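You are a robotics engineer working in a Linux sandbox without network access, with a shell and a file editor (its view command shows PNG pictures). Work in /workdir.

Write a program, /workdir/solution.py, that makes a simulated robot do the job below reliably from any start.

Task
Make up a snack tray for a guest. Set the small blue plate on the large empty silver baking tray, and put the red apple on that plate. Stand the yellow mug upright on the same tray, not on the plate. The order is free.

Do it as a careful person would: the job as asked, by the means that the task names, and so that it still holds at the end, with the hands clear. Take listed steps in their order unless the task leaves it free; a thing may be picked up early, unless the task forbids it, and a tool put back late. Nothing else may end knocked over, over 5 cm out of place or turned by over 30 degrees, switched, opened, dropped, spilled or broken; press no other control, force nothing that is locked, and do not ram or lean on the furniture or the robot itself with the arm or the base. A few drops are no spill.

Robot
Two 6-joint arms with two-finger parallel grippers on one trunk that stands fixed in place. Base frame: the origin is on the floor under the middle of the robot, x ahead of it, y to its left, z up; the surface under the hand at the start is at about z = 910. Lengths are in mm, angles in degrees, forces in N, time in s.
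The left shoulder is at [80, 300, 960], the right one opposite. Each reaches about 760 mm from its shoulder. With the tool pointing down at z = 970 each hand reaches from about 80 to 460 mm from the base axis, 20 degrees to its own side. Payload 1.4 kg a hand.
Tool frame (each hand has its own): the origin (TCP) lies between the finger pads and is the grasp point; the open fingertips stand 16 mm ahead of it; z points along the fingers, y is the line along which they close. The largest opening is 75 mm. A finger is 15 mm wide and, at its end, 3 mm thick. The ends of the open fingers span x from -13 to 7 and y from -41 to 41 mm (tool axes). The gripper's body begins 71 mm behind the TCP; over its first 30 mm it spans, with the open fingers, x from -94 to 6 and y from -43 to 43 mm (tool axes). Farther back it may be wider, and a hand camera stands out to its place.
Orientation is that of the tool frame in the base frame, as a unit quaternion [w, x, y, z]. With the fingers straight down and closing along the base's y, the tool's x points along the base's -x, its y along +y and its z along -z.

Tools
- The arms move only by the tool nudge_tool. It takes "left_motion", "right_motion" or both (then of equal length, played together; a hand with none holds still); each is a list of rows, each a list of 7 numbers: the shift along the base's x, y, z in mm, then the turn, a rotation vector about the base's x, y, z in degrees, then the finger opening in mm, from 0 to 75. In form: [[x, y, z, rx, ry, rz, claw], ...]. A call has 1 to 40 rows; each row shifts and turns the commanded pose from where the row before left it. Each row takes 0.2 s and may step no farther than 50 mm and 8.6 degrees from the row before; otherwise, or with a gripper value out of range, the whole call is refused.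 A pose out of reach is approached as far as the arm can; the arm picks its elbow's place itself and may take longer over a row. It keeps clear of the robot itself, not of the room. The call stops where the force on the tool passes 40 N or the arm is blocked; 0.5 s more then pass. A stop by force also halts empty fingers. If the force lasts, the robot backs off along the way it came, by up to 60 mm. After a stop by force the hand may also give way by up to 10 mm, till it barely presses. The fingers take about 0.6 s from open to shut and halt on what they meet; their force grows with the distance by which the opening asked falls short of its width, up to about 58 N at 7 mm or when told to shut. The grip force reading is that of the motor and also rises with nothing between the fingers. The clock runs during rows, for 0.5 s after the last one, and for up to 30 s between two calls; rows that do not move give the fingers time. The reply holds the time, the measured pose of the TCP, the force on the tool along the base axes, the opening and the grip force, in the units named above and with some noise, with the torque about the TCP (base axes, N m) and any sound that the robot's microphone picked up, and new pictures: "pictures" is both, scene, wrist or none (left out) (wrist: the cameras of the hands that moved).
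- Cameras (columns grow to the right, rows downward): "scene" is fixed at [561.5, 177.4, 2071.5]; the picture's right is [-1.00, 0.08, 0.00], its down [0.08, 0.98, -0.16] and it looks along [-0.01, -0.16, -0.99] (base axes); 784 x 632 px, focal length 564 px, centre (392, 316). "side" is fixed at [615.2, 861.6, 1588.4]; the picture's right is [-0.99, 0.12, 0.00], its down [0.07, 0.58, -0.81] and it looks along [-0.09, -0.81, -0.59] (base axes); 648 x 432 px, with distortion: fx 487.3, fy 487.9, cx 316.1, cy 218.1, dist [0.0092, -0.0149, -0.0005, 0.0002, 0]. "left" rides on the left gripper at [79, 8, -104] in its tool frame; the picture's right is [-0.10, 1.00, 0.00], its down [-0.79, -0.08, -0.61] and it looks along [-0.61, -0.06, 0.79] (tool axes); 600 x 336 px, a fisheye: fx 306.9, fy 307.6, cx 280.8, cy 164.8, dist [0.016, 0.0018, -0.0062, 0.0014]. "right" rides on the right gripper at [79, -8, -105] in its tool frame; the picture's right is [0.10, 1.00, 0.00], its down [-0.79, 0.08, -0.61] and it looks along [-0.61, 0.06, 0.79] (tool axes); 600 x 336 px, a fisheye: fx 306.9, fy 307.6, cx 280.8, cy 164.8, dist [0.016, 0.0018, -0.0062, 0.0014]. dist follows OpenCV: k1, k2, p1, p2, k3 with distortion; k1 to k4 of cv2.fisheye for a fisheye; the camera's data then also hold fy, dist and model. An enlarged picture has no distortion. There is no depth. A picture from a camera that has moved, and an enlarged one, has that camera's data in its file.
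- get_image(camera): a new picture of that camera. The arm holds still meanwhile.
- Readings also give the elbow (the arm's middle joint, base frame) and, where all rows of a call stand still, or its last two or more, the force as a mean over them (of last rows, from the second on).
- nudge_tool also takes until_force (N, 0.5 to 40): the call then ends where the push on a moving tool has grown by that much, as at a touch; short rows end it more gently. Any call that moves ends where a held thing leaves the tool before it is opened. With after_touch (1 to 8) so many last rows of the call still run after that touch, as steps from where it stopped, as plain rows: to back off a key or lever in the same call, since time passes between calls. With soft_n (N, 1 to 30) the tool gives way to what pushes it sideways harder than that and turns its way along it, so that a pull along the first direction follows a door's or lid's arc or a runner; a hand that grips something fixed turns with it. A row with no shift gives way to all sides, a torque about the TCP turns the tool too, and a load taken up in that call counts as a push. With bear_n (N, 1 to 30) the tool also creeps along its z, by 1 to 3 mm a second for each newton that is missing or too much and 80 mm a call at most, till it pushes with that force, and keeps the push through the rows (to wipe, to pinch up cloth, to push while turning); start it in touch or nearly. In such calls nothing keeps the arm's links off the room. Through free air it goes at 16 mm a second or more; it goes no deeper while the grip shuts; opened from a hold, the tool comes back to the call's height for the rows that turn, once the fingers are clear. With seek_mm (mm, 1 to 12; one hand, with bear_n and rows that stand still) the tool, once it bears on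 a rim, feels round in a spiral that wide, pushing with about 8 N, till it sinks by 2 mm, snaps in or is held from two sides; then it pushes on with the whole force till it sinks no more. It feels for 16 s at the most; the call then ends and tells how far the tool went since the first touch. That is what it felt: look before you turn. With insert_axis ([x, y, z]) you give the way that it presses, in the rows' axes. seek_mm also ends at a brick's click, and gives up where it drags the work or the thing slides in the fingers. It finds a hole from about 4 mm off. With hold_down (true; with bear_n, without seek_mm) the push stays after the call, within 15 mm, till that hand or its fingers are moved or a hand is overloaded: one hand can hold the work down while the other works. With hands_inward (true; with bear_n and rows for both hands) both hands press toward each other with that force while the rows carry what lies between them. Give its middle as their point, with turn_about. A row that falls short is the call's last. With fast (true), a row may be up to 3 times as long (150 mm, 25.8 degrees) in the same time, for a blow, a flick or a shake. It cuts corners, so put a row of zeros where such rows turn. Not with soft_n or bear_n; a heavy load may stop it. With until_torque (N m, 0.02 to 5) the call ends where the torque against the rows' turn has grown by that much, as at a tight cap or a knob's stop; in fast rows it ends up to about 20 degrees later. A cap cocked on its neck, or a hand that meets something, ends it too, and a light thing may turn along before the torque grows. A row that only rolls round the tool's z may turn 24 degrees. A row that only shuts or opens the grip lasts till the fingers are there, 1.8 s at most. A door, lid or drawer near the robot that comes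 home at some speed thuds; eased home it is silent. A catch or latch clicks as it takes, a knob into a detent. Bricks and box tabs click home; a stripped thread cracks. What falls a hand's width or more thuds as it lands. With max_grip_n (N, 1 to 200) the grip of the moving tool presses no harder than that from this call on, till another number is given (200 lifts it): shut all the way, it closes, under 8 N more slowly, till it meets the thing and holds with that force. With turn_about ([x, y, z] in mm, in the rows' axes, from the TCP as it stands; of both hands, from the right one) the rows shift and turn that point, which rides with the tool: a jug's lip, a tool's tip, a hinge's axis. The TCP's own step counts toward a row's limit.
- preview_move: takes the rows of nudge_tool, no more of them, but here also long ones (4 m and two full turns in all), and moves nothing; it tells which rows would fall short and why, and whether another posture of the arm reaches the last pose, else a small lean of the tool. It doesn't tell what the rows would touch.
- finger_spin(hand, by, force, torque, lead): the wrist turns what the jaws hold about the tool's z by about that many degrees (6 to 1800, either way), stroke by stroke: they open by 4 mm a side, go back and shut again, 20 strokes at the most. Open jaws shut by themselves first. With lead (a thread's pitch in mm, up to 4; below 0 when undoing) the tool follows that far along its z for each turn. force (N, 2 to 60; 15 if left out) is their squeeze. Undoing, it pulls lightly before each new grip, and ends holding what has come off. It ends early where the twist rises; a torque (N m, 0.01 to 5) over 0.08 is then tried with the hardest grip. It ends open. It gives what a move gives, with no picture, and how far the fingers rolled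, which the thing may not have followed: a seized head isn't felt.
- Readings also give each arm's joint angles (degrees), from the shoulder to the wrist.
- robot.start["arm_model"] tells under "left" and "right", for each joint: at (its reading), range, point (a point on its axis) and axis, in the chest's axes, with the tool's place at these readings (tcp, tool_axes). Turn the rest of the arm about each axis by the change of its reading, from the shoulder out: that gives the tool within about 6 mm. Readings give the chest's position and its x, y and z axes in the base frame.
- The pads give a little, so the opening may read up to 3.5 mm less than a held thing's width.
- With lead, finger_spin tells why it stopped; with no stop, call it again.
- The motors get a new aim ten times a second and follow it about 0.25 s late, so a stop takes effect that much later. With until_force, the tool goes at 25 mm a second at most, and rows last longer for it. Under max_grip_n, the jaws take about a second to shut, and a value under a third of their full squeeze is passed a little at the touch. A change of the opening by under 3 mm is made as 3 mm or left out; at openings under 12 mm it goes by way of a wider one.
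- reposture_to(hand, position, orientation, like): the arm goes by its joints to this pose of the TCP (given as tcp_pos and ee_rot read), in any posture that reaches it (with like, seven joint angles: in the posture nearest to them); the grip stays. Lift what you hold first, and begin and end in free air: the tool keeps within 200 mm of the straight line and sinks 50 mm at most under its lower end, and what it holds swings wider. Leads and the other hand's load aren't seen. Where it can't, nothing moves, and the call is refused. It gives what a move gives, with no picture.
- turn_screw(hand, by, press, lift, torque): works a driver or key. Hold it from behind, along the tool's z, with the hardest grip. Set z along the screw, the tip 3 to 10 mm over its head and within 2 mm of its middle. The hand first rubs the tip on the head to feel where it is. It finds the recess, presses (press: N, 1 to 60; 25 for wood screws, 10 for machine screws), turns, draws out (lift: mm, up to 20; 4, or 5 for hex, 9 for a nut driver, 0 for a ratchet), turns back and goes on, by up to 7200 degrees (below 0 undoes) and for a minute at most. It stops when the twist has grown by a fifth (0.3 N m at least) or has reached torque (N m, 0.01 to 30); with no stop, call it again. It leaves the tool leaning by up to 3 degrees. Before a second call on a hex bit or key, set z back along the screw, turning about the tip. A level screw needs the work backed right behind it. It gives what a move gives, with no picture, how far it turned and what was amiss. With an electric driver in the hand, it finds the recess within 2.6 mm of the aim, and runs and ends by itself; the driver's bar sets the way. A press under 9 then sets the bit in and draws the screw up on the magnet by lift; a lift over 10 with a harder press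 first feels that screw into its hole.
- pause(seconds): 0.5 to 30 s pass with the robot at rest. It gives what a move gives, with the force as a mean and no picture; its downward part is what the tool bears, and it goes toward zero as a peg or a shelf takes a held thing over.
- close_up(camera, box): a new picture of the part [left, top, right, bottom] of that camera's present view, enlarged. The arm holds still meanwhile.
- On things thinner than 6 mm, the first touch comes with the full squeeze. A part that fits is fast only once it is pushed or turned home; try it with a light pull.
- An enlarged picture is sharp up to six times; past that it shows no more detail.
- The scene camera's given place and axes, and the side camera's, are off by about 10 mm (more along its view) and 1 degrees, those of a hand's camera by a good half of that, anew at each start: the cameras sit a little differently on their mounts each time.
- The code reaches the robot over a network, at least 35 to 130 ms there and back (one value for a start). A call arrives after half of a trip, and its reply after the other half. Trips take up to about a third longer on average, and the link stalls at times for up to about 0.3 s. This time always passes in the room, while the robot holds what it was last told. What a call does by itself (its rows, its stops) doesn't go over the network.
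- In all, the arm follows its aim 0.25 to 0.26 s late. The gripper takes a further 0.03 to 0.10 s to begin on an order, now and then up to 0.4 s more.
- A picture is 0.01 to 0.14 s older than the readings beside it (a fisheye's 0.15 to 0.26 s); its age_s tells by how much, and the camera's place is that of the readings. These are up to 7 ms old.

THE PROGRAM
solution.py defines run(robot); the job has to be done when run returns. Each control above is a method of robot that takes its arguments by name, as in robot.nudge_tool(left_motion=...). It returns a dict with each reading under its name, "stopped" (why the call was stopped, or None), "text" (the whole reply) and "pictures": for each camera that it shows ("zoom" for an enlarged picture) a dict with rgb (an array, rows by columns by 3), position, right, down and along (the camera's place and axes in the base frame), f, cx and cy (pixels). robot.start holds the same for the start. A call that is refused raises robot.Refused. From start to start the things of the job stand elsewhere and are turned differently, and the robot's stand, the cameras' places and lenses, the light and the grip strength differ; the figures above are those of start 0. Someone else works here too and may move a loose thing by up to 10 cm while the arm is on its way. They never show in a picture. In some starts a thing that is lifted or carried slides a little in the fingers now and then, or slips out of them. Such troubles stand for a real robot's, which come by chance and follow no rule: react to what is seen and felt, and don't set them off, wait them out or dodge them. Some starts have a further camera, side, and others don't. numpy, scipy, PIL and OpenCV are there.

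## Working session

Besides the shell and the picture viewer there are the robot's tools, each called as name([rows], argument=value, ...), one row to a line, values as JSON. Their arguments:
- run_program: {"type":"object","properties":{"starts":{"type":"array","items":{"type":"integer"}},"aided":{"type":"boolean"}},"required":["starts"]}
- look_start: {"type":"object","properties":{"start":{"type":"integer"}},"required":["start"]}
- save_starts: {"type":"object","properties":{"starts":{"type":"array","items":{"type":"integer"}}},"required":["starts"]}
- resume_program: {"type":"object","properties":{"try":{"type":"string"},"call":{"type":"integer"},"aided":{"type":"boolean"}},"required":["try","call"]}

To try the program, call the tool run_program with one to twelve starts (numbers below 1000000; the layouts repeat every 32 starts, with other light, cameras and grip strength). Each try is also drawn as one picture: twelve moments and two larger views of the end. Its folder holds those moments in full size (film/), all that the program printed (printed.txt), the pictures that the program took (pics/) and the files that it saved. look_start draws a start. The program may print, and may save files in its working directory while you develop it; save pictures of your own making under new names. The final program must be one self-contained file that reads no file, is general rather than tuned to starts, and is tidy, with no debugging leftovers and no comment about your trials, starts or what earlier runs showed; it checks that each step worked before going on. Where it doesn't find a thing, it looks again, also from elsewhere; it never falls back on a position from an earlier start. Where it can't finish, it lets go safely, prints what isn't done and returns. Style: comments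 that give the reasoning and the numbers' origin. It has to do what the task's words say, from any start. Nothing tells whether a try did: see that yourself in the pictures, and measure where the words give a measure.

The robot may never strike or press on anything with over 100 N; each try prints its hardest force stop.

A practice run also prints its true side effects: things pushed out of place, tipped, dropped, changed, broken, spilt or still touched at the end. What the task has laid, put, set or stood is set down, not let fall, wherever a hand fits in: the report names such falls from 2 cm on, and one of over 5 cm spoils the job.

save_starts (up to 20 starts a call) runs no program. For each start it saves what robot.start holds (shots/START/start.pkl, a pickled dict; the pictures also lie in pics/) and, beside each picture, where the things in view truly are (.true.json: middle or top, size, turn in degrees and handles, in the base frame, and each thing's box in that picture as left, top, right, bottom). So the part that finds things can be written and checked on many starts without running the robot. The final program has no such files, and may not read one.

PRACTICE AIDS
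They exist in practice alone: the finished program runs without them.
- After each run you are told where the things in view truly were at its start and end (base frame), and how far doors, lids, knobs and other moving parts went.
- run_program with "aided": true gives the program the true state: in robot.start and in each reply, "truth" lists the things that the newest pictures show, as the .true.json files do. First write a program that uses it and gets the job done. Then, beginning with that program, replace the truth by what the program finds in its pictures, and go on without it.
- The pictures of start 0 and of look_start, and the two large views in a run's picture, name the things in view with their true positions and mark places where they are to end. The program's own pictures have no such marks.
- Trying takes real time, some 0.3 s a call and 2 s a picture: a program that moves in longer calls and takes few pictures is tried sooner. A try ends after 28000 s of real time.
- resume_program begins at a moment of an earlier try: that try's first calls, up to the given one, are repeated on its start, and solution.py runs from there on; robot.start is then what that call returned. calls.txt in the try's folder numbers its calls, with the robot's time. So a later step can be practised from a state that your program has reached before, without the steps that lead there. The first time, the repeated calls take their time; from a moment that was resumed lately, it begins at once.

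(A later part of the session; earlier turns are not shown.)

```bash
cd /workdir && sed -n 1,420p solution.py
```

```text
"""Makes up a snack tray: the blue plate on the baking tray, the apple on the plate, the mug beside it.

The scene camera gives the layout, to within a few centimetres. Each grasp is then steered by the hand's own
camera, which measures the thing against the fingers, so that the errors of the arm's readings drop out. Things
are carried low and in short stretches, with a look after each, and are set down by feel. After every attempt
the arm leaves the view and a new survey decides what is still to do; the same loop takes up a thing that was
moved or has slipped, and stands the apple up again if it has come to lie on its side. Lengths are in mm and
angles in degrees, in the base frame unless stated.
"""
import cv2
import numpy as np
from scipy import ndimage, optimize
from scipy.spatial.transform import Rotation

TOP = 910.0                                     # height of the worktop, from the robot's description
AREA = ((200.0, -750.0), (1000.0, 750.0))       # the part of it that the two arms can reach, with a margin
OPEN = 75.0                                     # the fingers' largest opening
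CAMERA = np.array([79.0, 0.0, -104.0])          # about where a hand's camera sits, in the tool frame

# Sizes of the things, as measured on them; the shapes of the plate, apple and mug follow the picture functions.
TRAY_SIZE = (390.0, 270.0, 18.0)
TRAY_CORNER = 22.0      # radius of the tray's corners
TRAY_WALL = 16.0        # from its outer edge to its flat floor
TRAY_FLOOR = 4.0        # height of that floor over the worktop
PLATE_FLOOR = 5.0       # height of the plate's flat middle over its foot
BOARD = 14.0            # thickness of the dark stone board

UP = np.array([0.0, 0.0, 1.0])


def unit(v):
    return v / np.linalg.norm(v, axis=-1, keepdims=True)


def turn(vector_deg):
    """Rotation matrix of a rotation vector in degrees."""
    return Rotation.from_rotvec(vector_deg, degrees=True).as_matrix()


def turn_between(a, b):
    """Rotation vector (degrees, base axes) that takes orientation a to b."""
    return Rotation.from_matrix(b @ a.T).as_rotvec(degrees=True)


def angle_between(a, b):
    """Degrees between unit vectors."""
    return np.degrees(np.arccos(np.clip((a * b).sum(-1), -1, 1)))


def tipping(way):
    """The shortest turn that takes the upright to this direction."""
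    return turn(angle_between(UP, way) * heading(bearing(way) + 90))


def heading(degrees):
    """Level unit vector(s) at this angle from the base's x."""
    a = np.radians(degrees)
    return np.stack([np.cos(a), np.sin(a), np.zeros_like(a)], axis=-1)


def bearing(v):
    """Angle of a direction from the base's x, seen from above."""
    return np.degrees(np.arctan2(v[1], v[0]))


def wrap(degrees):
    return (degrees + 180.0) % 360.0 - 180.0


def tool_axes(yaw, tilt, roll):
    """Tool orientation: fingers tilted from straight down toward `yaw`, then rolled about themselves."""
    down = np.diag([-1.0, 1.0, -1.0])
    return (turn(np.multiply.outer(yaw, UP)) @ turn(np.multiply.outer(tilt, [0, -1, 0])) @ down
            @ turn(np.multiply.outer(roll, UP)))


def combinations(*values):
    """Every combination of the given values, as flat arrays."""
    return [g.ravel() for g in np.meshgrid(*values, indexing="ij")]


def between(a, b, t):
    """The pose a fraction t of the way from pose a to pose b."""
    return a[0] + t * (b[0] - a[0]), turn(t * turn_between(a[1], b[1])) @ a[1]


def stacked(poses):
    """A list of poses as one array of places and one of orientations."""
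    return tuple(np.array(part) for part in zip(*poses))


def apart(a, b):
    """Level distance between points."""
    return np.linalg.norm((a - b)[..., :2], axis=-1)


class View:
    """A picture with its camera model; points are in the base frame."""

    def __init__(self, picture):
        self.rgb = np.ascontiguousarray(picture["rgb"])
        self.height, self.width = self.rgb.shape[:2]
        self.position = np.array(picture["position"], float)
        self.axes = np.column_stack([picture[k] for k in ("right", "down", "along")]).astype(float)
        self.f = np.array([picture["f"], picture.get("fy", picture["f"])], float)
        self.centre = np.array([picture["cx"], picture["cy"]], float)
        self.model = picture.get("model")
        self.dist = np.array(picture.get("dist", np.zeros(5)), float)
        self.hidden = np.zeros((self.height, self.width), np.uint8)    # where the robot's own hand is
        # Ratios of the colour channels hardly change with shade; the 8 keeps the grain of dark parts quiet.
        logs = np.log(cv2.GaussianBlur(self.rgb.astype(np.float32), (0, 0), 0.8) + 8)
        self.light = logs.mean(axis=2)
        self.red = logs[..., 0] - logs[..., 1]
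        self.warm = logs[..., 1] - logs[..., 2]

    def _fisheye(self, angle):
        a2 = angle * angle
        k = self.dist
        return angle * (1 + a2 * (k[0] + a2 * (k[1] + a2 * (k[2] + a2 * k[3]))))

    def _radial(self, r2):
        return 1 + r2 * (self.dist[0] + r2 * self.dist[1])

    def project(self, points):
        """Pixel positions of points."""
        c = (np.asarray(points, float) - self.position) @ self.axes
        if self.model == "fisheye":
            r = np.maximum(np.hypot(c[..., 0], c[..., 1]), 1e-9)
            xy = c[..., :2] * (self._fisheye(np.arctan2(r, c[..., 2])) / r)[..., None]
        else:
            xy = c[..., :2] / np.maximum(c[..., 2:], 1e-6)
            xy = xy * self._radial(np.minimum((xy * xy).sum(-1), 2.0))[..., None]
        return xy * self.f + self.centre

    def rays(self, pixels):
        """Unit directions in which these pixels look."""
        xy = (np.asarray(pixels, float) - self.centre) / self.f
        r = np.maximum(np.linalg.norm(xy, axis=-1), 1e-9)
        if self.model == "fisheye":
            angle = r.copy()
            for _ in range(4):
                angle = angle + r - self._fisheye(angle)
            c = np.concatenate([xy * (np.sin(angle) / r)[..., None], np.cos(angle)[..., None]], -1)
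        else:
            xy = xy / self._radial(r * r)[..., None]
            c = unit(np.concatenate([xy, np.ones_like(r)[..., None]], -1))
        return c @ self.axes.T

    def on_level(self, pixels, z):
        """Where the rays through these pixels meet the level plane at height z."""
        d = self.rays(pixels)
        return self.position + d * ((z - self.position[2]) / np.minimum(d[..., 2:], -1e-3))

    def shows(self, pixels):
        """Which pixel positions lie within the picture and are not behind the hand."""
        u, v = np.round(pixels[..., 0]).astype(int), np.round(pixels[..., 1]).astype(int)
        within = (u >= 2) & (v >= 2) & (u < self.width - 2) & (v < self.height - 2)
        return within & (self.hidden[np.where(within, v, 0), np.where(within, u, 0)] == 0)

    def pixels_per_mm(self, point):
        return self.f[0] / np.linalg.norm(point - self.position)


def sample(image, pixels):
    """Bilinear values of an image at pixel positions of any shape."""
    return ndimage.map_coordinates(image, [pixels[..., 1], pixels[..., 0]], order=1, mode="nearest")


class Trouble(Exception):
    """A step did not work; the job goes on with a fresh look."""


class Linkage:
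    """Closed-form kinematics of one arm, with the lengths taken from robot.start["arm_model"].

    Angles: swing about the upright, shoulder, elbow, wrist pitch, wrist yaw (0 in the arm's plane), roll.
    """

    def __init__(self, model, chest):
        swing, shoulder, _, elbow, pitch, yaw, _ = np.array(model["point"]) + chest
        axes = np.array(model["tool_axes"])
        tcp = np.array(model["tcp"]) + chest
        self.foot = np.array([swing[0], swing[1], shoulder[2]])
        self.shoulder_out = np.linalg.norm((shoulder - swing)[:2])
        self.upper = np.linalg.norm(elbow - shoulder)
        self.fore = np.linalg.norm(pitch - elbow)
        # The wrist's middle is where the yaw axis passes the pitch joint most closely.
        yaw_axis = unit(np.array(model["axis"][5]))
        wrist = yaw + yaw_axis * ((pitch - yaw) @ yaw_axis)
        self.drop = np.linalg.norm(wrist - pitch)
        self.tcp_from_wrist = axes @ (tcp - wrist) * [1, 0, 1]
        bend = np.degrees(np.arccos(unit(elbow - shoulder) @ unit(pitch - elbow)))
        self.straight = model["at"][3] - bend
        ranges = np.array(model["range"], float)[[0, 1, 3, 4, 5, 6]]
        ranges[0] = [-140, 140]               # what the swing has both ways, whichever way its reading counts
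        ranges[2, 0] = self.straight + 6      # the elbow must not pass through straight and fold downward
        ranges[4] -= 90
        self.low, self.high = ranges.T

    def solve(self, p, R):
        """Joint angles of tool poses (any number), and their room: degrees to the nearest joint's end.

        Near full stretch the elbow turns far for a millimetre, so there 2 mm of reach count as a degree.
        """
        wrist = p - R @ self.tcp_from_wrist - self.foot
        swing = np.arctan2(wrist[..., 1], wrist[..., 0])
        out = heading(np.degrees(swing))
        left = np.cross(UP, out)
        x, z = R[..., 0], R[..., 2]
        yaw = np.arcsin(np.clip((z * left).sum(-1), -1, 1))
        pitch = np.arctan2((z * out).sum(-1), z[..., 2]) % (2 * np.pi)
        r = np.hypot(wrist[..., 0], wrist[..., 1]) - self.drop * np.sin(pitch) - self.shoulder_out
        h = wrist[..., 2] - self.drop * np.cos(pitch)
        d = np.hypot(r, h)
        a, b = self.upper, self.fore
        shoulder = np.arctan2(r, h) - np.arccos(np.clip((a * a + d * d - b * b) / (2 * a * d), -1, 1))
        bend = np.arccos(np.clip((d * d - a * a - b * b) / (2 * a * b), -1, 1))
        elbow = bend + np.radians(self.straight)
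        x0 = np.cross(left, np.sin(pitch)[..., None] * out + np.cos(pitch)[..., None] * UP)
        roll = np.arctan2((x * np.cross(z, x0)).sum(-1), (x * x0).sum(-1))
        q = np.degrees(np.stack(np.broadcast_arrays(swing, shoulder, elbow, pitch - shoulder - elbow, yaw, roll), -1))
        return q, np.minimum(np.minimum(q - self.low, self.high - q).min(-1), (a + b - 2 - d) / 2)

    def joints(self, q):
        """Places of the elbow, the pitch joint and the wrist's middle."""
        out = heading(q[..., 0])

        def link(degrees):
            a = np.radians(degrees)[..., None]
            return np.sin(a) * out + np.cos(a) * UP

        elbow = self.foot + self.shoulder_out * out + self.upper * link(q[..., 1])
        pitch = elbow + self.fore * link(q[..., 1] + q[..., 2] - self.straight)
        return elbow, pitch, pitch + self.drop * link(q[..., 1:4].sum(-1))

    def pose(self, q):
        """Tool pose of one set of joint angles."""
        q = np.asarray(q, float)
        R = tool_axes(q[0], 180 - q[1:4].sum(), 0) @ turn([-q[4], 0, 0]) @ turn([0, 0, q[5]])
        return self.joints(q)[2] + R @ self.tcp_from_wrist, R

    def nearest(self, p, R):
        """This pose, or the nearest within reach at the same height: drawn toward the shoulder and tilted outward."""
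        if self.solve(p, R)[1] >= 1:
            return p, R
        out = heading(bearing(p - self.foot))
        draw, tilt = combinations(np.arange(0, 121, 2.0), np.arange(0, 41, 2.0))
        ps, Rs = p - draw[:, None] * out, turn(tilt[:, None] * np.cross(out, UP)) @ R
        # Tilting swings the camera down, and a load with it, so it counts for more than drawing back.
        best = np.argmin(draw + 6 * tilt + 200 * np.maximum(1 - self.solve(ps, Rs)[1], 0))
        return ps[best], Rs[best]


def eased(count):
    """Fractions of a move, one a row, that start and end gently."""
    t = np.arange(1, count + 1) / count
    return t if count < 4 else 0.4 * t + 0.6 * (1 - np.cos(np.pi * t)) / 2


def length_in_rows(a, b, step):
    """Rows that a move between two poses takes at `step` mm a row; the eased middle is 1.35 times the mean."""
    degrees = min(8.0, step / 4 + 2)
    return 1.35 * max(np.linalg.norm(b[0] - a[0]) / step, np.linalg.norm(turn_between(a[1], b[1])) / degrees)


def line(a, b, step):
    """Poses along the straight way from pose a to pose b."""
    count = int(np.ceil(length_in_rows(a, b, step) - 1e-3))
    return [between(a, b, t) for t in eased(count)] if count > 0 else []


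class Arm:
    """One arm: its readings, its moves and its camera.

    The joints are soft, so each lags its command by a friction angle against its last motion and by the sag under
    a load. Moves name the poses that the readings should show; both lags are added to the commands.
    """

    # Half the play between a joint's rest coming from one side and from the other, in degrees, taken on the low side.
    FRICTION = np.array([0.15, 0.5, 0.3, 0.25, 0.3, 0.25])

    def __init__(self, robot, side):
        self.robot, self.side = robot, side
        self.linkage = Linkage(robot.start["arm_model"][side], np.array(robot.start["chest position"]))
        self._read(robot.start)
        self.aim = self.pose            # the commanded pose
        self.play = np.zeros(6)         # which way each joint last moved, from -1 to 1
        self.sag = np.zeros(6)          # by how much each joint gives under the load
        self.opening = OPEN
        self.sign = 1 if side == "left" else -1
        self.mount = None               # the camera's place and axes in the tool frame
        self.offset = np.zeros(3)       # where this hand sees a thing, less where the scene camera sees it

    @property
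    def pose(self):
        return self.p, self.R

    def _read(self, reply):
        self.reply = reply
        w, x, y, z = reply[self.side + "_ee_rot"]
        self.p = np.array(reply[self.side + "_tcp_pos"], float)
        self.R = Rotation.from_quat([x, y, z, w]).as_matrix()
        self.q = self.linkage.solve(self.p, self.R)[0]
        self.width = reply[self.side + "_gripper_width"]

    def _play(self, aims, wait=0, **options):
        """Sends commanded poses as rows (50 mm and 8.6 degrees at most, 40 a call), then `wait` still rows."""
        rows, last = [], self.aim
        for aim in aims:
            step = np.concatenate([aim[0] - last[0], turn_between(last[1], aim[1])])
            parts = int(max(np.linalg.norm(step[:3]) / 49.0, np.linalg.norm(step[3:]) / 8.5)) + 1
            rows += [[*(step / parts).tolist(), float(self.opening)]] * parts
            last = aim
        rows += [[0.0] * 6 + [float(self.opening)]] * wait
        for first in range(0, len(rows), 40):
            try:
                self._read(self.robot.nudge_tool(**{self.side + "_motion": rows[first:first + 40]}, **options))
            except self.robot.Refused as refusal:
                raise Trouble(f"a move of the {self.side} arm was refused: {refusal}")
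            if self.reply["stopped"]:       # after a stop the robot commands the measured pose
                self.aim, self.play, self.sag = self.pose, np.zeros(6), np.zeros(6)
                raise Trouble(f"the {self.side} arm stopped: {self.reply['stopped']}")
            # The command stays where the arm got to. Still rows don't change it, whatever the reply says of them.
            if aims and "out of reach" in self.reply["text"]:
                last = self._aim_for(self.q)
                break
        self.aim = last

    def _aim_for(self, q):
        """The command under which the joints come to rest at the angles q."""
        aimed = q + self.sag + self.FRICTION * self.play
        return self.linkage.pose(np.clip(aimed, self.linkage.low, self.linkage.high))

    def follow(self, poses, learn=True):
        """Moves through poses; with learn, what is left of the lag afterwards counts as sag from then on."""
        aims, last = [], self.q
        for pose in poses:
            q = self.linkage.solve(*self.linkage.nearest(*pose))[0]
            self.play = np.clip(self.play + (q - last) / 0.1, -1, 1)
            # Near full stretch a short way turns the elbow far, and a brisk turn sets the soft arm swinging by
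            # 30 mm. It may turn by a degree a row at a bend of 14 degrees, by 9 at three times that.
            bend = max(min(q[2], last[2]) - self.linkage.straight, 14)
            parts = int(abs(q[2] - last[2]) / (bend / 14) ** 2) + 1
            aims += [self._aim_for(last + (q - last) * (k + 1) / parts) for k in range(parts)]
            last = q
        self._play(aims)
        if learn:
            lag = self.linkage.solve(*self.aim)[0] - self.q
            self.sag = np.clip(lag - self.FRICTION * self.play, -7, 7)

    def settle(self, p, R, within=1.5, step=20.0, tries=3):
        """Goes straight to a pose and corrects until the readings agree with it."""
        p, R = self.linkage.nearest(p, R)
        for _ in range(tries):
            if np.linalg.norm(self.p - p) < within and np.linalg.norm(turn_between(self.R, R)) < within:
                break
            self.follow(line(self.pose, (p, R), step))

    def relax(self):
        """Commands the present pose, so that the arm neither bears a load nor presses on anything."""
        self.play, self.sag = np.zeros(6), np.zeros(6)
        self._play(line(self.aim, self.pose, 8.0))

    def grip(self, opening, **options):
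        """Opens or shuts the fingers and gives them the time for it."""
        self.opening = opening
        self._play([], wait=2, **options)

    def by_joints(self, a, b, step):
        """Poses from a to b with all joints turning evenly, so that every one is within reach."""
        qa, qb = self.linkage.solve(*a)[0], self.linkage.solve(*b)[0]
        coarse = [self.linkage.pose(qa + t * (qb - qa)) for t in np.linspace(0, 1, 5)]
        count = int(sum(length_in_rows(u, v, step) for u, v in zip(coarse, coarse[1:]))) + 1
        return [self.linkage.pose(qa + t * (qb - qa)) for t in eased(count)]

    def picture(self):
        """A picture of the hand's camera, after a still row: it is up to 0.26 s older than the readings."""
        self._play([], wait=1, pictures="wrist")
        return View(self.reply["pictures"][self.side])

    def calibrate(self, views):
        """Finds where the hand's camera sits; views: pictures of the open hand, the last one from here."""
        view = views[-1]
        shift, contrast = mount_error(view, np.mean([v.light for v in views], axis=0), self.p, self.R, self.width)
        self.mount = (self.R.T @ (view.position - self.p) + shift, self.R.T @ view.axes)
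        return contrast

    def look(self):
        """A picture of the hand's camera, placed by the calibrated mount, with the hand masked out."""
        view = self.picture()
        view.position, view.axes = self.p + self.R @ self.mount[0], self.R @ self.mount[1]
        hide_hand(view, self.p, self.R, self.width)
        return view


def revolved(profile):
    """Surface points of a round thing from its (radius, height) profile."""
    ring = heading(np.arange(0, 360, 5.0))
    return np.concatenate([r * ring + h * UP for r, h in profile])


def tray_rim():
    """Points round the tray's outer edge, just under its top."""
    half = np.array([TRAY_SIZE[0], TRAY_SIZE[1], 0]) / 2 - [TRAY_CORNER, TRAY_CORNER, 0]
    ring = heading(np.arange(2.5, 360, 5.0))
    return np.sign(ring) * half + TRAY_CORNER * ring + (TRAY_SIZE[2] - 2) * UP


class Shape:
    """What a thing looks like: its surface about the middle of its foot, and a map of its colour.

    contrast: by how much that map falls at the least across the thing's outline.
    """

    def __init__(self, name, surface, colour, contrast, mouth=None):
        self.name, self.surface, self.colour, self.contrast = name, surface, colour, contrast
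        self.mouth = mouth      # the ring round an opening that has another colour
        self.middle = UP * (surface[:, 2].max() + surface[:, 2].min()) / 2
        self.radius = np.linalg.norm(surface[:, :2], axis=1).max()
```

```bash
cd /workdir && sed -n 420,860p solution.py
```

```text
    def edges(self, view, foot, R, count=90):
        """Points on the thing's outline (own frame) and picture directions that lead out of its colour."""
        loops = [(self.surface, 1.0)] + ([] if self.mouth is None else [(self.mouth, -1.0)])
        points, normals = [], []
        for cloud, sign in loops:
            pixels = view.project(foot + cloud @ R.T)
            order = cv2.convexHull(pixels.astype(np.float32), returnPoints=False)[:, 0]
            order = np.append(order, order[0])
            run = np.append(0, np.cumsum(np.linalg.norm(np.diff(pixels[order], axis=0), axis=1)))
            at = np.linspace(0, run[-1], count, endpoint=False)
            spread = np.column_stack([np.interp(at, run, cloud[order, k]) for k in range(3)])
            pixels = view.project(foot + spread @ R.T)
            along = np.roll(pixels, -1, axis=0) - np.roll(pixels, 1, axis=0)
            normal = unit(along[:, ::-1] * [1, -1] + 1e-9)
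            points.append(spread)
            normals.append(normal * sign * np.sign((normal * (pixels - pixels.mean(0))).sum()))
        points, normals = np.concatenate(points), np.concatenate(normals)
        if self.mouth is not None and unit(view.position - foot) @ R[:, 2] > 0.75 and view.model != "fisheye":
            # Seen steeply from afar, a glossy side only mirrors what it stands on; the rim keeps its colour.
            keep = points[:, 2] > self.mouth[0, 2] - 5
            return points[keep], normals[keep]
        return points, normals


class Sighting:
    """Where a thing was seen: the middle of its foot and its orientation.

    visible: the share of its outline that the picture shows; matched: the share of that which lies on an edge.
    The apple is taken as a ball that stands upright however it lies; only `stem` tells where its top is.
    """

    def __init__(self, shape, foot, R, matched=0.0, visible=0.0, stem=UP):
        self.shape, self.foot, self.R, self.matched, self.visible, self.stem = shape, foot, R, matched, visible, stem

    def shifted(self, offset):
        return Sighting(self.shape, self.foot + offset, self.R, self.matched, self.visible, self.stem)

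    def turned(self, up):
        """The same thing, turned about its middle so that its upright comes to point along `up`."""
        R = tipping(up) @ self.R
        return Sighting(self.shape, self.foot + (self.R - R) @ self.shape.middle, R)

    @property
    def lies(self):
        """Whether it is an apple on its side or top; the first rest beside its foot is at 51 degrees."""
        return angle_between(UP, self.stem) > 25

    @property
    def tilt(self):
        return angle_between(UP, self.R[:, 2])

    @property
    def lean(self):
        """The turn that takes the upright to the thing's own axis."""
        return turn(np.degrees(np.cross(UP, self.R[:, 2])))


def blue(view):
    """Blue against red; dark parts are left out, as the black of the robot and the stone board is bluish too."""
    return np.clip(-view.red - view.warm, 0.0, 0.7) * np.clip(view.light - 3.6, 0, 1)


def red(view):
    """The apple runs from red to orange; the mug's yellow and the pinkish sachets are held down."""
    beyond_orange = np.maximum(view.warm - 2.2 * view.red, 0)
    return np.clip(view.red + 0.4 * np.minimum(view.warm, 0.9) - 0.6 * beyond_orange, 0.25, 1.1)


def yellow(view):
    """Wood has about equal red and warm ratios; lettuce has a negative red one."""
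    return np.clip(view.warm - view.red + 3 * np.minimum(view.red + 0.02, 0), -0.05, 0.6)


def metal(view):
    """The tray's rim mirrors the white ceiling and window, so it is less red than the wood."""
    return -np.clip(view.red, -0.1, 0.35)


def fit_outline(view, start, freedom, reaches, pivot=None):
    """Moves a shape until its outline lies on colour edges of the picture.

    freedom: how far (mm, degrees) x, y, z and the turns about them are likely to be from `start`.
    reaches: how far (mm) to look for the edge in each round.
    pivot: the point about which it turns, if not its middle.
    """
    shape = start.shape
    colour = shape.colour(view)
    freedom = np.maximum(np.array(freedom, float), 1e-3)
    scale = view.pixels_per_mm(start.foot + shape.middle)
    blur = max(1.0, 0.7 * scale)
    pivot = start.foot + start.R @ shape.middle if pivot is None else pivot
    x = np.zeros(6)

    def placed(x):
        change = turn(x[3:] * freedom[3:])
        return pivot + x[:3] * freedom[:3] + change @ (start.foot - pivot), change @ start.R

    for reach in reaches:
        foot, R = placed(x)
        points, normals = shape.edges(view, foot, R)
        pixels = view.project(foot + points @ R.T)
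        span = max(reach * scale, 2.0)
        offsets = np.arange(-np.ceil(span + 2 * blur), np.ceil(span + 2 * blur) + 0.1, 0.5)
        across = pixels[:, None] + offsets[:, None] * normals[:, None]
        fall = -ndimage.gaussian_filter1d(sample(colour, across), 2 * blur, axis=1, order=1) * 5 * blur
        fall *= ndimage.minimum_filter1d(view.shows(across), int(4 * blur) | 1, axis=1)
        best = np.argmax(fall * np.exp(-0.5 * (offsets / span) ** 2) * (np.abs(offsets) <= span), axis=1)
        strength = fall[np.arange(len(best)), best] / shape.contrast
        shown = view.shows(pixels + 2 * blur * normals) & view.shows(pixels - 2 * blur * normals)
        use = shown & (strength > 0.5)
        if use.sum() < 12:
            return Sighting(shape, foot, R)
        found = (pixels + offsets[best, None] * normals)[use]
        weight = np.sqrt(np.minimum(strength[use], 1.5) / 1.5)
        slack = max(0.3 * span, 1.0 * scale, 0.8)

        def misses(x):
            foot, R = placed(x)
            return ((view.project(foot + points[use] @ R.T) - found) * normals[use]).sum(1)

        def residuals(x):
            # Far misses count less (Cauchy), and neighbouring points share their errors, hence the half.
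            m = misses(x) / slack
            return np.concatenate([0.5 * weight * np.sign(m) * np.sqrt(np.log1p(m * m)) * 2, x])

        x = optimize.least_squares(residuals, x, method="lm", max_nfev=80).x
    close = np.abs(misses(x)) < max(1.8 * scale, 1.2)
    return Sighting(shape, *placed(x), close.sum() / max(shown.sum(), 1), shown.mean())


def likely_places(view, shape, places, R, count):
    """Those of the given foot places at which the shape's outline best parts its colour from the rest."""
    colour = shape.colour(view)
    scale = view.pixels_per_mm(places.mean(0) + shape.middle)
    size = int(4 * scale) | 1
    inner = cv2.dilate(cv2.blur(colour, (3, 3)), np.ones((size, size), np.uint8))
    outer = cv2.blur(colour, (size, size))
    # To save time, only the places are scored at which a dozen points of the surface meet the most colour.
    probes = 0.9 * (shape.surface[::len(shape.surface) // 12 + 1] - shape.middle) + shape.middle
    tint = sample(inner * (view.hidden == 0), view.project(places[:, None] + probes @ R.T)).mean(1)
    places = places[np.argsort(-tint)[:6000]]
    score = np.zeros(len(places))
    cell = np.floor(places[:, :2] / 80) @ [1, 1000]       # the outline changes with the place
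    for key in np.unique(cell):
        here = cell == key
        points, normals = shape.edges(view, places[here].mean(0), R, 36)
        pixels = view.project(places[here, None] + points @ R.T)
        inside, outside = pixels - 2.5 * scale * normals, pixels + 7 * scale * normals
        shown = view.shows(inside) & view.shows(outside)
        step = np.minimum(sample(inner, inside) - sample(outer, outside), 2.5 * shape.contrast)
        score[here] = (step * shown).sum(1) / np.maximum(shown.sum(1), 0.5 * len(points))
    best = []
    while len(best) < count and score.max() > 0.35 * shape.contrast:
        best.append(places[score.argmax()])
        score[np.linalg.norm(places - best[-1], axis=1) < 20] = 0
    return best


def grid(low, high, z, step=4.0):
    """Places at height z between two corners."""
    x, y = np.mgrid[low[0]:high[0]:step, low[1]:high[1]:step]
    return np.column_stack([x.ravel(), y.ravel(), np.full(x.size, z)])


def find(view, shape, places, freedom, R=np.eye(3), least=0.5):
    """The best sighting of a shape among the given foot places, or None."""
    fits = [fit_outline(view, Sighting(shape, place, R), freedom, (9, 6, 4, 3, 3))
            for place in likely_places(view, shape, places, R, 3)]
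    fits = [fit for fit in fits if fit.matched >= least and fit.visible >= 0.3]
    return max(fits, key=lambda fit: fit.matched * np.sqrt(fit.visible), default=None)


def edge_measure(view, scale):
    """A function that tells how clearly edges of any colour run through pixels, square to the given normals.

    It gives about 1 on an outline and 0 elsewhere. Glare and shade change gradually, so their slope is taken off;
    grain slopes along an edge as much as across it.
    """
    blur = max(1.0, 0.6 * scale)
    logs = np.dstack([view.light, 1.5 * view.red, view.warm])
    crisp = cv2.GaussianBlur(logs, (0, 0), blur) - cv2.GaussianBlur(logs, (0, 0), 3 * blur)
    slopes = 40 * blur * np.stack(np.gradient(crisp, axis=(1, 0)), -1)

    def measure(pixels, normals):
        u, v = np.moveaxis(np.clip(pixels.round().astype(int), 0, [view.width - 1, view.height - 1]), -1, 0)
        across, along = (np.linalg.norm((slopes[v, u] * way[:, None]).sum(-1), axis=-1)
                         for way in (normals, normals[:, ::-1] * [1, -1]))
        return (np.log1p(across) - np.log1p(along)) * view.shows(pixels)

    return measure


def find_apple(view, expected, places):
    """The apple among the given foot places, in the picture of a hand's camera, or None.

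    From so low its skin mirrors the window and the plate, and much of its edge isn't red. So its colour only gives
    the direction; the size of its whole outline gives the distance.
    """
    middle = expected.foot + APPLE.middle
    scale, distance = view.pixels_per_mm(middle), np.linalg.norm(middle - view.position)
    measure, colour = edge_measure(view, scale), red(view)
    best = (0.7, None)          # a point on an edge scores about 1, and most of the outline has to lie on one
    for place in likely_places(view, APPLE, places, np.eye(3), 2):
        middle = view.position + distance * unit(place + APPLE.middle - view.position)
        # 9 mm to the sides and a third of the distance, then finely round the best of those.
        for aside, farther, count in ((9.0, 0.3, 13), (1.5, 0.04, 7)):
            apple = expected.shifted(middle - APPLE.middle - expected.foot).turned(expected.stem)
            points, normals = APPLE.edges(view, apple.foot, apple.R, 60)
            sight = middle - view.position
            right = unit(np.cross(sight, view.axes[:, 1]))
            k = np.linspace(-1, 1, count)
            a, b, c = (x[:, None] for x in combinations(aside * k, aside * k, farther * np.linspace(-1, 1, count + 4)))
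            shifts = (sight + a * right + b * np.cross(unit(sight), right)) * np.exp(c) - sight
            pixels = view.project(apple.foot + points @ apple.R.T + shifts[:, None])
            shown = view.shows(pixels)
            redder = sample(colour, pixels - 4 * scale * normals) - sample(colour, pixels + 4 * scale * normals)
            score = (measure(pixels, normals) + 0.2 * np.clip(redder / 0.25, -1, 1) * shown * (aside > 2)).sum(1)
            score /= np.maximum(shown.sum(1), 30)
            middle = middle + shifts[score.argmax()]
        if score.max() > best[0]:
            best = (score.max(), Sighting(APPLE, middle - APPLE.middle, np.eye(3), score.max(), stem=expected.stem))
    return best[1]


def find_stem(view, apple):
    """Which way the apple's stem points, from an enlarged picture: its outline, a hollow's rim and the stem show it."""
    middle = apple.foot + APPLE.middle
    scale, toward = view.pixels_per_mm(middle), unit(view.position - middle)
    measure = edge_measure(view, scale)
    wide, narrow = (np.ones((int(mm * scale) | 1,) * 2, np.uint8) for mm in (4, 2))
    thin_and_dark = np.minimum(cv2.dilate(cv2.morphologyEx(view.light, cv2.MORPH_BLACKHAT, wide), narrow), 0.8)
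    shifts = scale * np.column_stack(combinations(*[np.arange(-6, 6.1, 0.75)] * 2))[:, None]
    # Beside its foot and its top it has three flat sides to rest on.
    stems = [UP, -UP] + [turn(tilt * way) @ UP for tilt in (51, 87, 125) for way in heading(np.arange(0, 360, 10.0))]
    scores = []
    for stem in stems:
        lying, facing = apple.turned(stem), stem @ toward
        points, normals = APPLE.edges(view, lying.foot, lying.R, 60)
        outline = view.project(lying.foot + points @ lying.R.T)
        score = measure(outline + shifts, normals).sum(1)
        rim = view.project(lying.foot + revolved([APPLE_PROFILE[-1 if facing > 0 else 0]])[::2] @ lying.R.T)
        normals = unit(np.gradient(rim, axis=0)[:, ::-1] * [1, -1] + 1e-9)
        inside = np.linalg.norm(rim[:, None] - outline, axis=-1).min(1) > 2.5 * scale
        score += measure(rim[inside] + shifts, normals[inside]).sum(1)
        # The stem ends 64 mm over the foot; from the side only its last 4 mm stand out.
        heights = np.array([[62.0], [58.0], [54.0]] if facing > 0.3 else [[62.0]])
        if facing > -0.25:
            score += 20 * (sample(thin_and_dark, view.project(lying.foot + heights * stem) + shifts) - 0.4).mean(1)
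        scores.append(score.max())
    # The outline's 60 points score about 1 each on an edge. A poorer fit isn't acted on, nor a lead of under 10.
    return stems[np.argmax(scores)] if max(scores) > max(60, scores[0] + 10) else UP


def turned_to_handle(view, mug):
    """The mug's sighting with its x along the handle."""
    ways = heading(np.arange(0, 360, 5.0))
    loop = HANDLE[:, :1] * ways[:, None] + HANDLE[:, 1:] * UP
    pixels = view.project(mug.foot + loop @ mug.R.T)
    body = np.zeros_like(view.hidden)
    outline = view.project(mug.foot + (MUG.surface * [1.1, 1.1, 1]) @ mug.R.T)
    cv2.fillConvexPoly(body, cv2.convexHull(outline.round().astype(np.int32)), 1)
    shown = view.shows(pixels) & (sample(body, pixels) == 0)
    size = int(4 * view.pixels_per_mm(mug.foot)) | 1
    colour = sample(cv2.dilate(yellow(view), np.ones((size, size), np.uint8)), pixels)
    wood = np.median(colour[shown]) if shown.any() else 0.0
    # What is hidden may be the handle: it counts a little, so that it wins where no handle shows.
    score = np.where(shown, np.minimum((colour - wood) / 0.3, 1.0), 0.25).mean(1)
    score = ndimage.gaussian_filter1d(score, 1.0, mode="wrap")
    return Sighting(MUG, mug.foot, mug.R @ turn([0, 0, 5.0 * score.argmax()]), mug.matched, mug.visible)


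def find_clutter(view, known):
    """Upright cylinders (x, y, radius, top) over the green and yellow things that are not part of the job."""
    step = 4.0
    tint, shown, xy = top_view(view, view.warm - view.red, TOP + 25, step)
    light = top_view(view, view.light, TOP + 25, step)[0]
    coloured = (tint > np.median(tint[shown]) + 0.22) & (light > 3.9) & shown
    for shape, radius in ((MUG, 100), (APPLE, 40)):       # the mug's rim is far above the level that is looked at
        if shape in known:
            coloured &= apart(xy, known[shape].foot[:2]) > radius
    coloured = ndimage.binary_dilation(ndimage.binary_opening(coloured), iterations=1)
    # All are taken to be as high as the tallest, the lettuce.
    rows = np.dstack([xy, np.full(coloured.shape, 6.0), np.full(coloured.shape, TOP + 46)])
    return rows[::2, ::2][coloured[::2, ::2]]


def top_view(view, image, z, step):
    """An image of this view as seen from straight above at height z, over the work area; rows run along x."""
    x, y = np.mgrid[AREA[0][0]:AREA[1][0]:step, AREA[0][1]:AREA[1][1]:step]
    pixels = view.project(np.stack([x, y, np.full(x.shape, float(z))], -1))
    return sample(image, pixels), view.shows(pixels), np.stack([x, y], -1)


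def is_dark(view, light):
    """The stone board and the robot have less than 40 % of the brightness of the wood that fills most of a picture."""
    return light < np.percentile(view.light, 70) - 0.9


def find_tray(view, height_freedom=0):
    """The tray: a bright rectangle of its size whose rim is less red and more streaked than the wood round it."""
    step, z = 3.0, TOP + TRAY_SIZE[2]
    light, shown, xy = top_view(view, view.light, z, step)
    grey = top_view(view, metal(view), z, step)[0]
    streaks = np.minimum(ndimage.gaussian_gradient_magnitude(light, 0.7), 0.15)
    rimlike = ((grey + 1.5 * streaks) * shown + -0.2 * ~shown).astype(np.float32)
    dark = (is_dark(view, light) | ~shown).astype(np.float32)
    k = np.arange(-85, 86) * step
    offsets = np.stack(np.meshgrid(k, k, indexing="ij"), -1)
    best = (-1.0, None)
    for yaw in np.arange(-90.0, 90.0, 3.0):
        depth = tray_depth(offsets @ turn([0, 0, yaw])[:2, :2])
        rim, beyond, floor = (depth > 0) & (depth < 12), (depth < -5) & (depth > -15), depth > 20
        score = (cv2.filter2D(rimlike, -1, rim / rim.sum() - beyond / beyond.sum())
                 - 0.3 * cv2.filter2D(dark, -1, floor / floor.sum()))
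        if score.max() > best[0]:
            place = xy.reshape(-1, 2)[score.argmax()]
            best = (score.max(), Sighting(TRAY, np.append(place, TOP), turn([0, 0, yaw])))
    # The whole rim stands out from the wood by about 0.15; more than half of that is asked for.
    return fit_outline(view, best[1], [10, 10, height_freedom, 0, 0, 3], (8, 5, 4)) if best[0] > 0.09 else None


def tray_depth(local):
    """How far points (tray's own x, y) lie inside its outer edge; negative outside."""
    d = np.abs(local[..., :2]) - (np.array(TRAY_SIZE[:2]) / 2 - TRAY_CORNER)
    return TRAY_CORNER - np.linalg.norm(np.maximum(d, 0), axis=-1) - np.minimum(d.max(-1), 0)


# Profiles are (radius, height) in mm. Of the plate only the rim shows as an edge.
PLATE = Shape("plate", revolved([(75, 17.5)]), blue, 0.12)
APPLE_PROFILE = [(10.5, 0), (21.5, 4.7), (30.7, 20.4), (33, 35.4), (27.8, 52.3), (18, 59.6)]
APPLE = Shape("apple", revolved(APPLE_PROFILE), red, 0.12)
MUG = Shape("mug", revolved([(36, 0)] + [(40, h) for h in np.linspace(6, 91, 8)]), yellow, 0.12,
            mouth=revolved([(36, 91)]))
TRAY = Shape("tray", tray_rim(), metal, 0.06)
# The middle line of the mug's handle: distance from the mug's axis, height.
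HANDLE = np.array([(50, 78), (59, 77), (67, 71), (71, 60), (71, 48), (68, 36), (60, 26), (50, 22)], float)


# A finger's outline as its hand's camera sees it, from the pad's back edge round the tip to the outer face:
# tool x, distance from the pad's face, tool z. Traced in pictures of the open hand.
FINGER_OUTLINE = np.array([(-22, 0, -4), (-8, 0, 11.2), (-4, 0, 14.7), (5, 0, 15), (6, 2, 16), (6, 3.5, 14),
                           (6, 7.7, -10), (6, 15.6, -30)])
# The finger as solid slices: tool z, back edge (tool x), thickness. The front edge stays at x = 6.
FINGER_SLICES = np.array([(15, -6, 3.5), (2, -16, 5.5), (-10, -28, 8), (-34, -48, 17.5), (-50, -62, 25),
                          (-54, -94, 26), (-71, -94, 26)])


def finger_slices(width, side, heights):
    """Corners of one finger's cross-sections at these tool z."""
    z, back, thick = FINGER_SLICES[::-1].T
    return np.array([[(x, side * (width / 2 + y), h) for x in (6, np.interp(h, z, back))
                      for y in (0, np.interp(h, z, thick))] for h in heights])


def hide_hand(view, p, R, width):
    """Marks the hand's own fingers and rail in the picture of its camera."""
    rail = np.array([(x, y, z) for x in (-94, 8) for y in np.linspace(-60, 60, 7) for z in (-62, -95)])
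    parts = [rail]
    for side in (-1, 1):
        slices = finger_slices(width, side, np.arange(16.0, -72, -8))
        parts += [np.concatenate(pair) for pair in zip(slices, slices[1:])]
    for part in parts:
        cv2.fillConvexPoly(view.hidden, cv2.convexHull(view.project(p + part @ R.T).round().astype(np.int32)), 1)
    view.hidden = cv2.dilate(view.hidden, np.ones((7, 7), np.uint8))


def mount_error(view, light, p, R, width):
    """How far (tool axes) a hand's camera sits from its stated place, judged by its dark fingertips.

    light: mean brightness of pictures taken at this opening, in which only the fingers stay put.
    Returns the shift and the mean contrast along the worse of the two fingers.
    """
    run = np.append(0, np.cumsum(np.linalg.norm(np.diff(FINGER_OUTLINE, axis=0), axis=1)))
    at = np.sort(np.append(np.linspace(0, run[-1], 26), np.linspace(run[3], run[5], 6)))
    outline = np.column_stack([np.interp(at, run, FINGER_OUTLINE[:, k]) for k in range(3)]) + [0, width / 2, 0]
    points = p + np.array([outline * [1, -1, 1], outline]) @ R.T
    pixels = view.project(points)
    normals = unit(np.gradient(pixels, axis=1)[..., ::-1] * [1, -1])
    normals *= np.sign((normals * (pixels - pixels.mean(1, keepdims=True))).sum((1, 2)))[:, None, None]

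    def contrast(shifts, gap):
        pixels = view.project(points - (shifts @ view.axes.T)[:, None, None])
        step = sample(light, pixels + gap * normals) - sample(light, pixels - gap * normals)
        return np.tanh(step / 0.8).mean(2)

    best = np.zeros(3)
    for reach, count, gap in ((18.0, 10, 3.5), (3.0, 5, 1.5), (0.8, 4, 1.0)):
        k = np.linspace(-reach, reach, 2 * count + 1)
        shifts = best + np.stack(np.meshgrid(k, k, 1.8 * k), -1).reshape(-1, 3)
        best = shifts[contrast(shifts, gap).sum(1).argmax()]
    return R.T @ view.axes @ best, contrast(best[None], 2.0).min()


def hand_balls(width, sign):
    """A hand (sign: 1 left, -1 right) as balls in the tool frame: middles and radii; surface points have none."""
    fingers = [finger_slices(width, side, [15, 4, -8, -21, -34, -48, -56, -71]) for side in (-1, 1)]
    fingers += [(f[3:, :2] + f[3:, 2:]) / 2 for f in fingers]
    rail = np.column_stack(combinations([-94, -69, -44, -19, 6], [-43, 43], [-71, -86, -101]))
    ends = np.column_stack(combinations([-94, 6], [-15, 15], [-71, -101]))
    points = np.concatenate([f.reshape(-1, 3) for f in fingers] + [rail, ends])
    # The motor lies on the roll axis, 44 mm beside the TCP; the camera is a 20 mm cube on a stalk.
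    balls = np.array([(-44, 0, -120, 36), (-44, 0, -145, 36), (-44, 0, -170, 36), (15, 0, -128, 10),
                      (48, 0, -118, 12), (82, 8 * sign, -108, 17)], float)
    return np.concatenate([points, balls[:, :3]]), np.append(np.zeros(len(points)), balls[:, 3])


# The opening on the way to a thing and from it: the plate's leaves its lower finger clear of the surface, the
# mug's leaves 17 mm to either side of its wall.
OPENINGS = {PLATE: 20.0, MUG: 40.0, APPLE: OPEN}
# Openings that mean a hold: the 5 to 7 mm of the crockery and the apple's 64 to 67, less what the pads give.
HELD_WIDTHS = {PLATE: (1.5, 12.0), MUG: (1.5, 16.0), APPLE: (30.0, 72.0)}
# Distances before the grasp at which the hand looks; at the last one the fingertips are just short of the thing.
LOOKS = {PLATE: (85, 40, 22), MUG: (80, 42), APPLE: (85, 48, 22)}
# Room left under a carried thing: about as much as it can sink in the grip before it leaves the fingers.
# With the tray's 18 mm rim that keeps it under the 50 mm from which a fall does harm.
HEADROOM = {PLATE: 22.0, MUG: 28.0, APPLE: 22.0}
STRETCH = 130.0     # a load is looked at again after this far at most
# (radius, height) rings of what may come to be each thing's lower side; the first is the ring it stands on.
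UNDERSIDES = {PLATE: [(45, 0), (60, 8), (75, 16)], APPLE: APPLE_PROFILE, MUG: [(37, 0), (40, 45)]}


class Table:
    """What stands on the worktop, as one camera sees it."""

    def __init__(self, tray, things, clutter=(), floor=TOP):
        self.tray, self.things, self.clutter, self.floor = tray, things, np.reshape(clutter, (-1, 4)), floor

    def shifted(self, offset):
        """The same as a camera sees it that finds everything so much farther on."""
        return Table(self.tray.shifted(offset), {s: t.shifted(offset) for s, t in self.things.items()},
                     self.clutter + [offset[0], offset[1], 0, offset[2]], self.floor + offset[2])

    def without(self, shape):
        return Table(self.tray, {s: t for s, t in self.things.items() if s is not shape}, self.clutter, self.floor)

    def depth(self, points):
        """How far points lie inside the tray's outer edge."""
        return tray_depth((points - self.tray.foot) @ self.tray.R)

    def cylinders(self):
```

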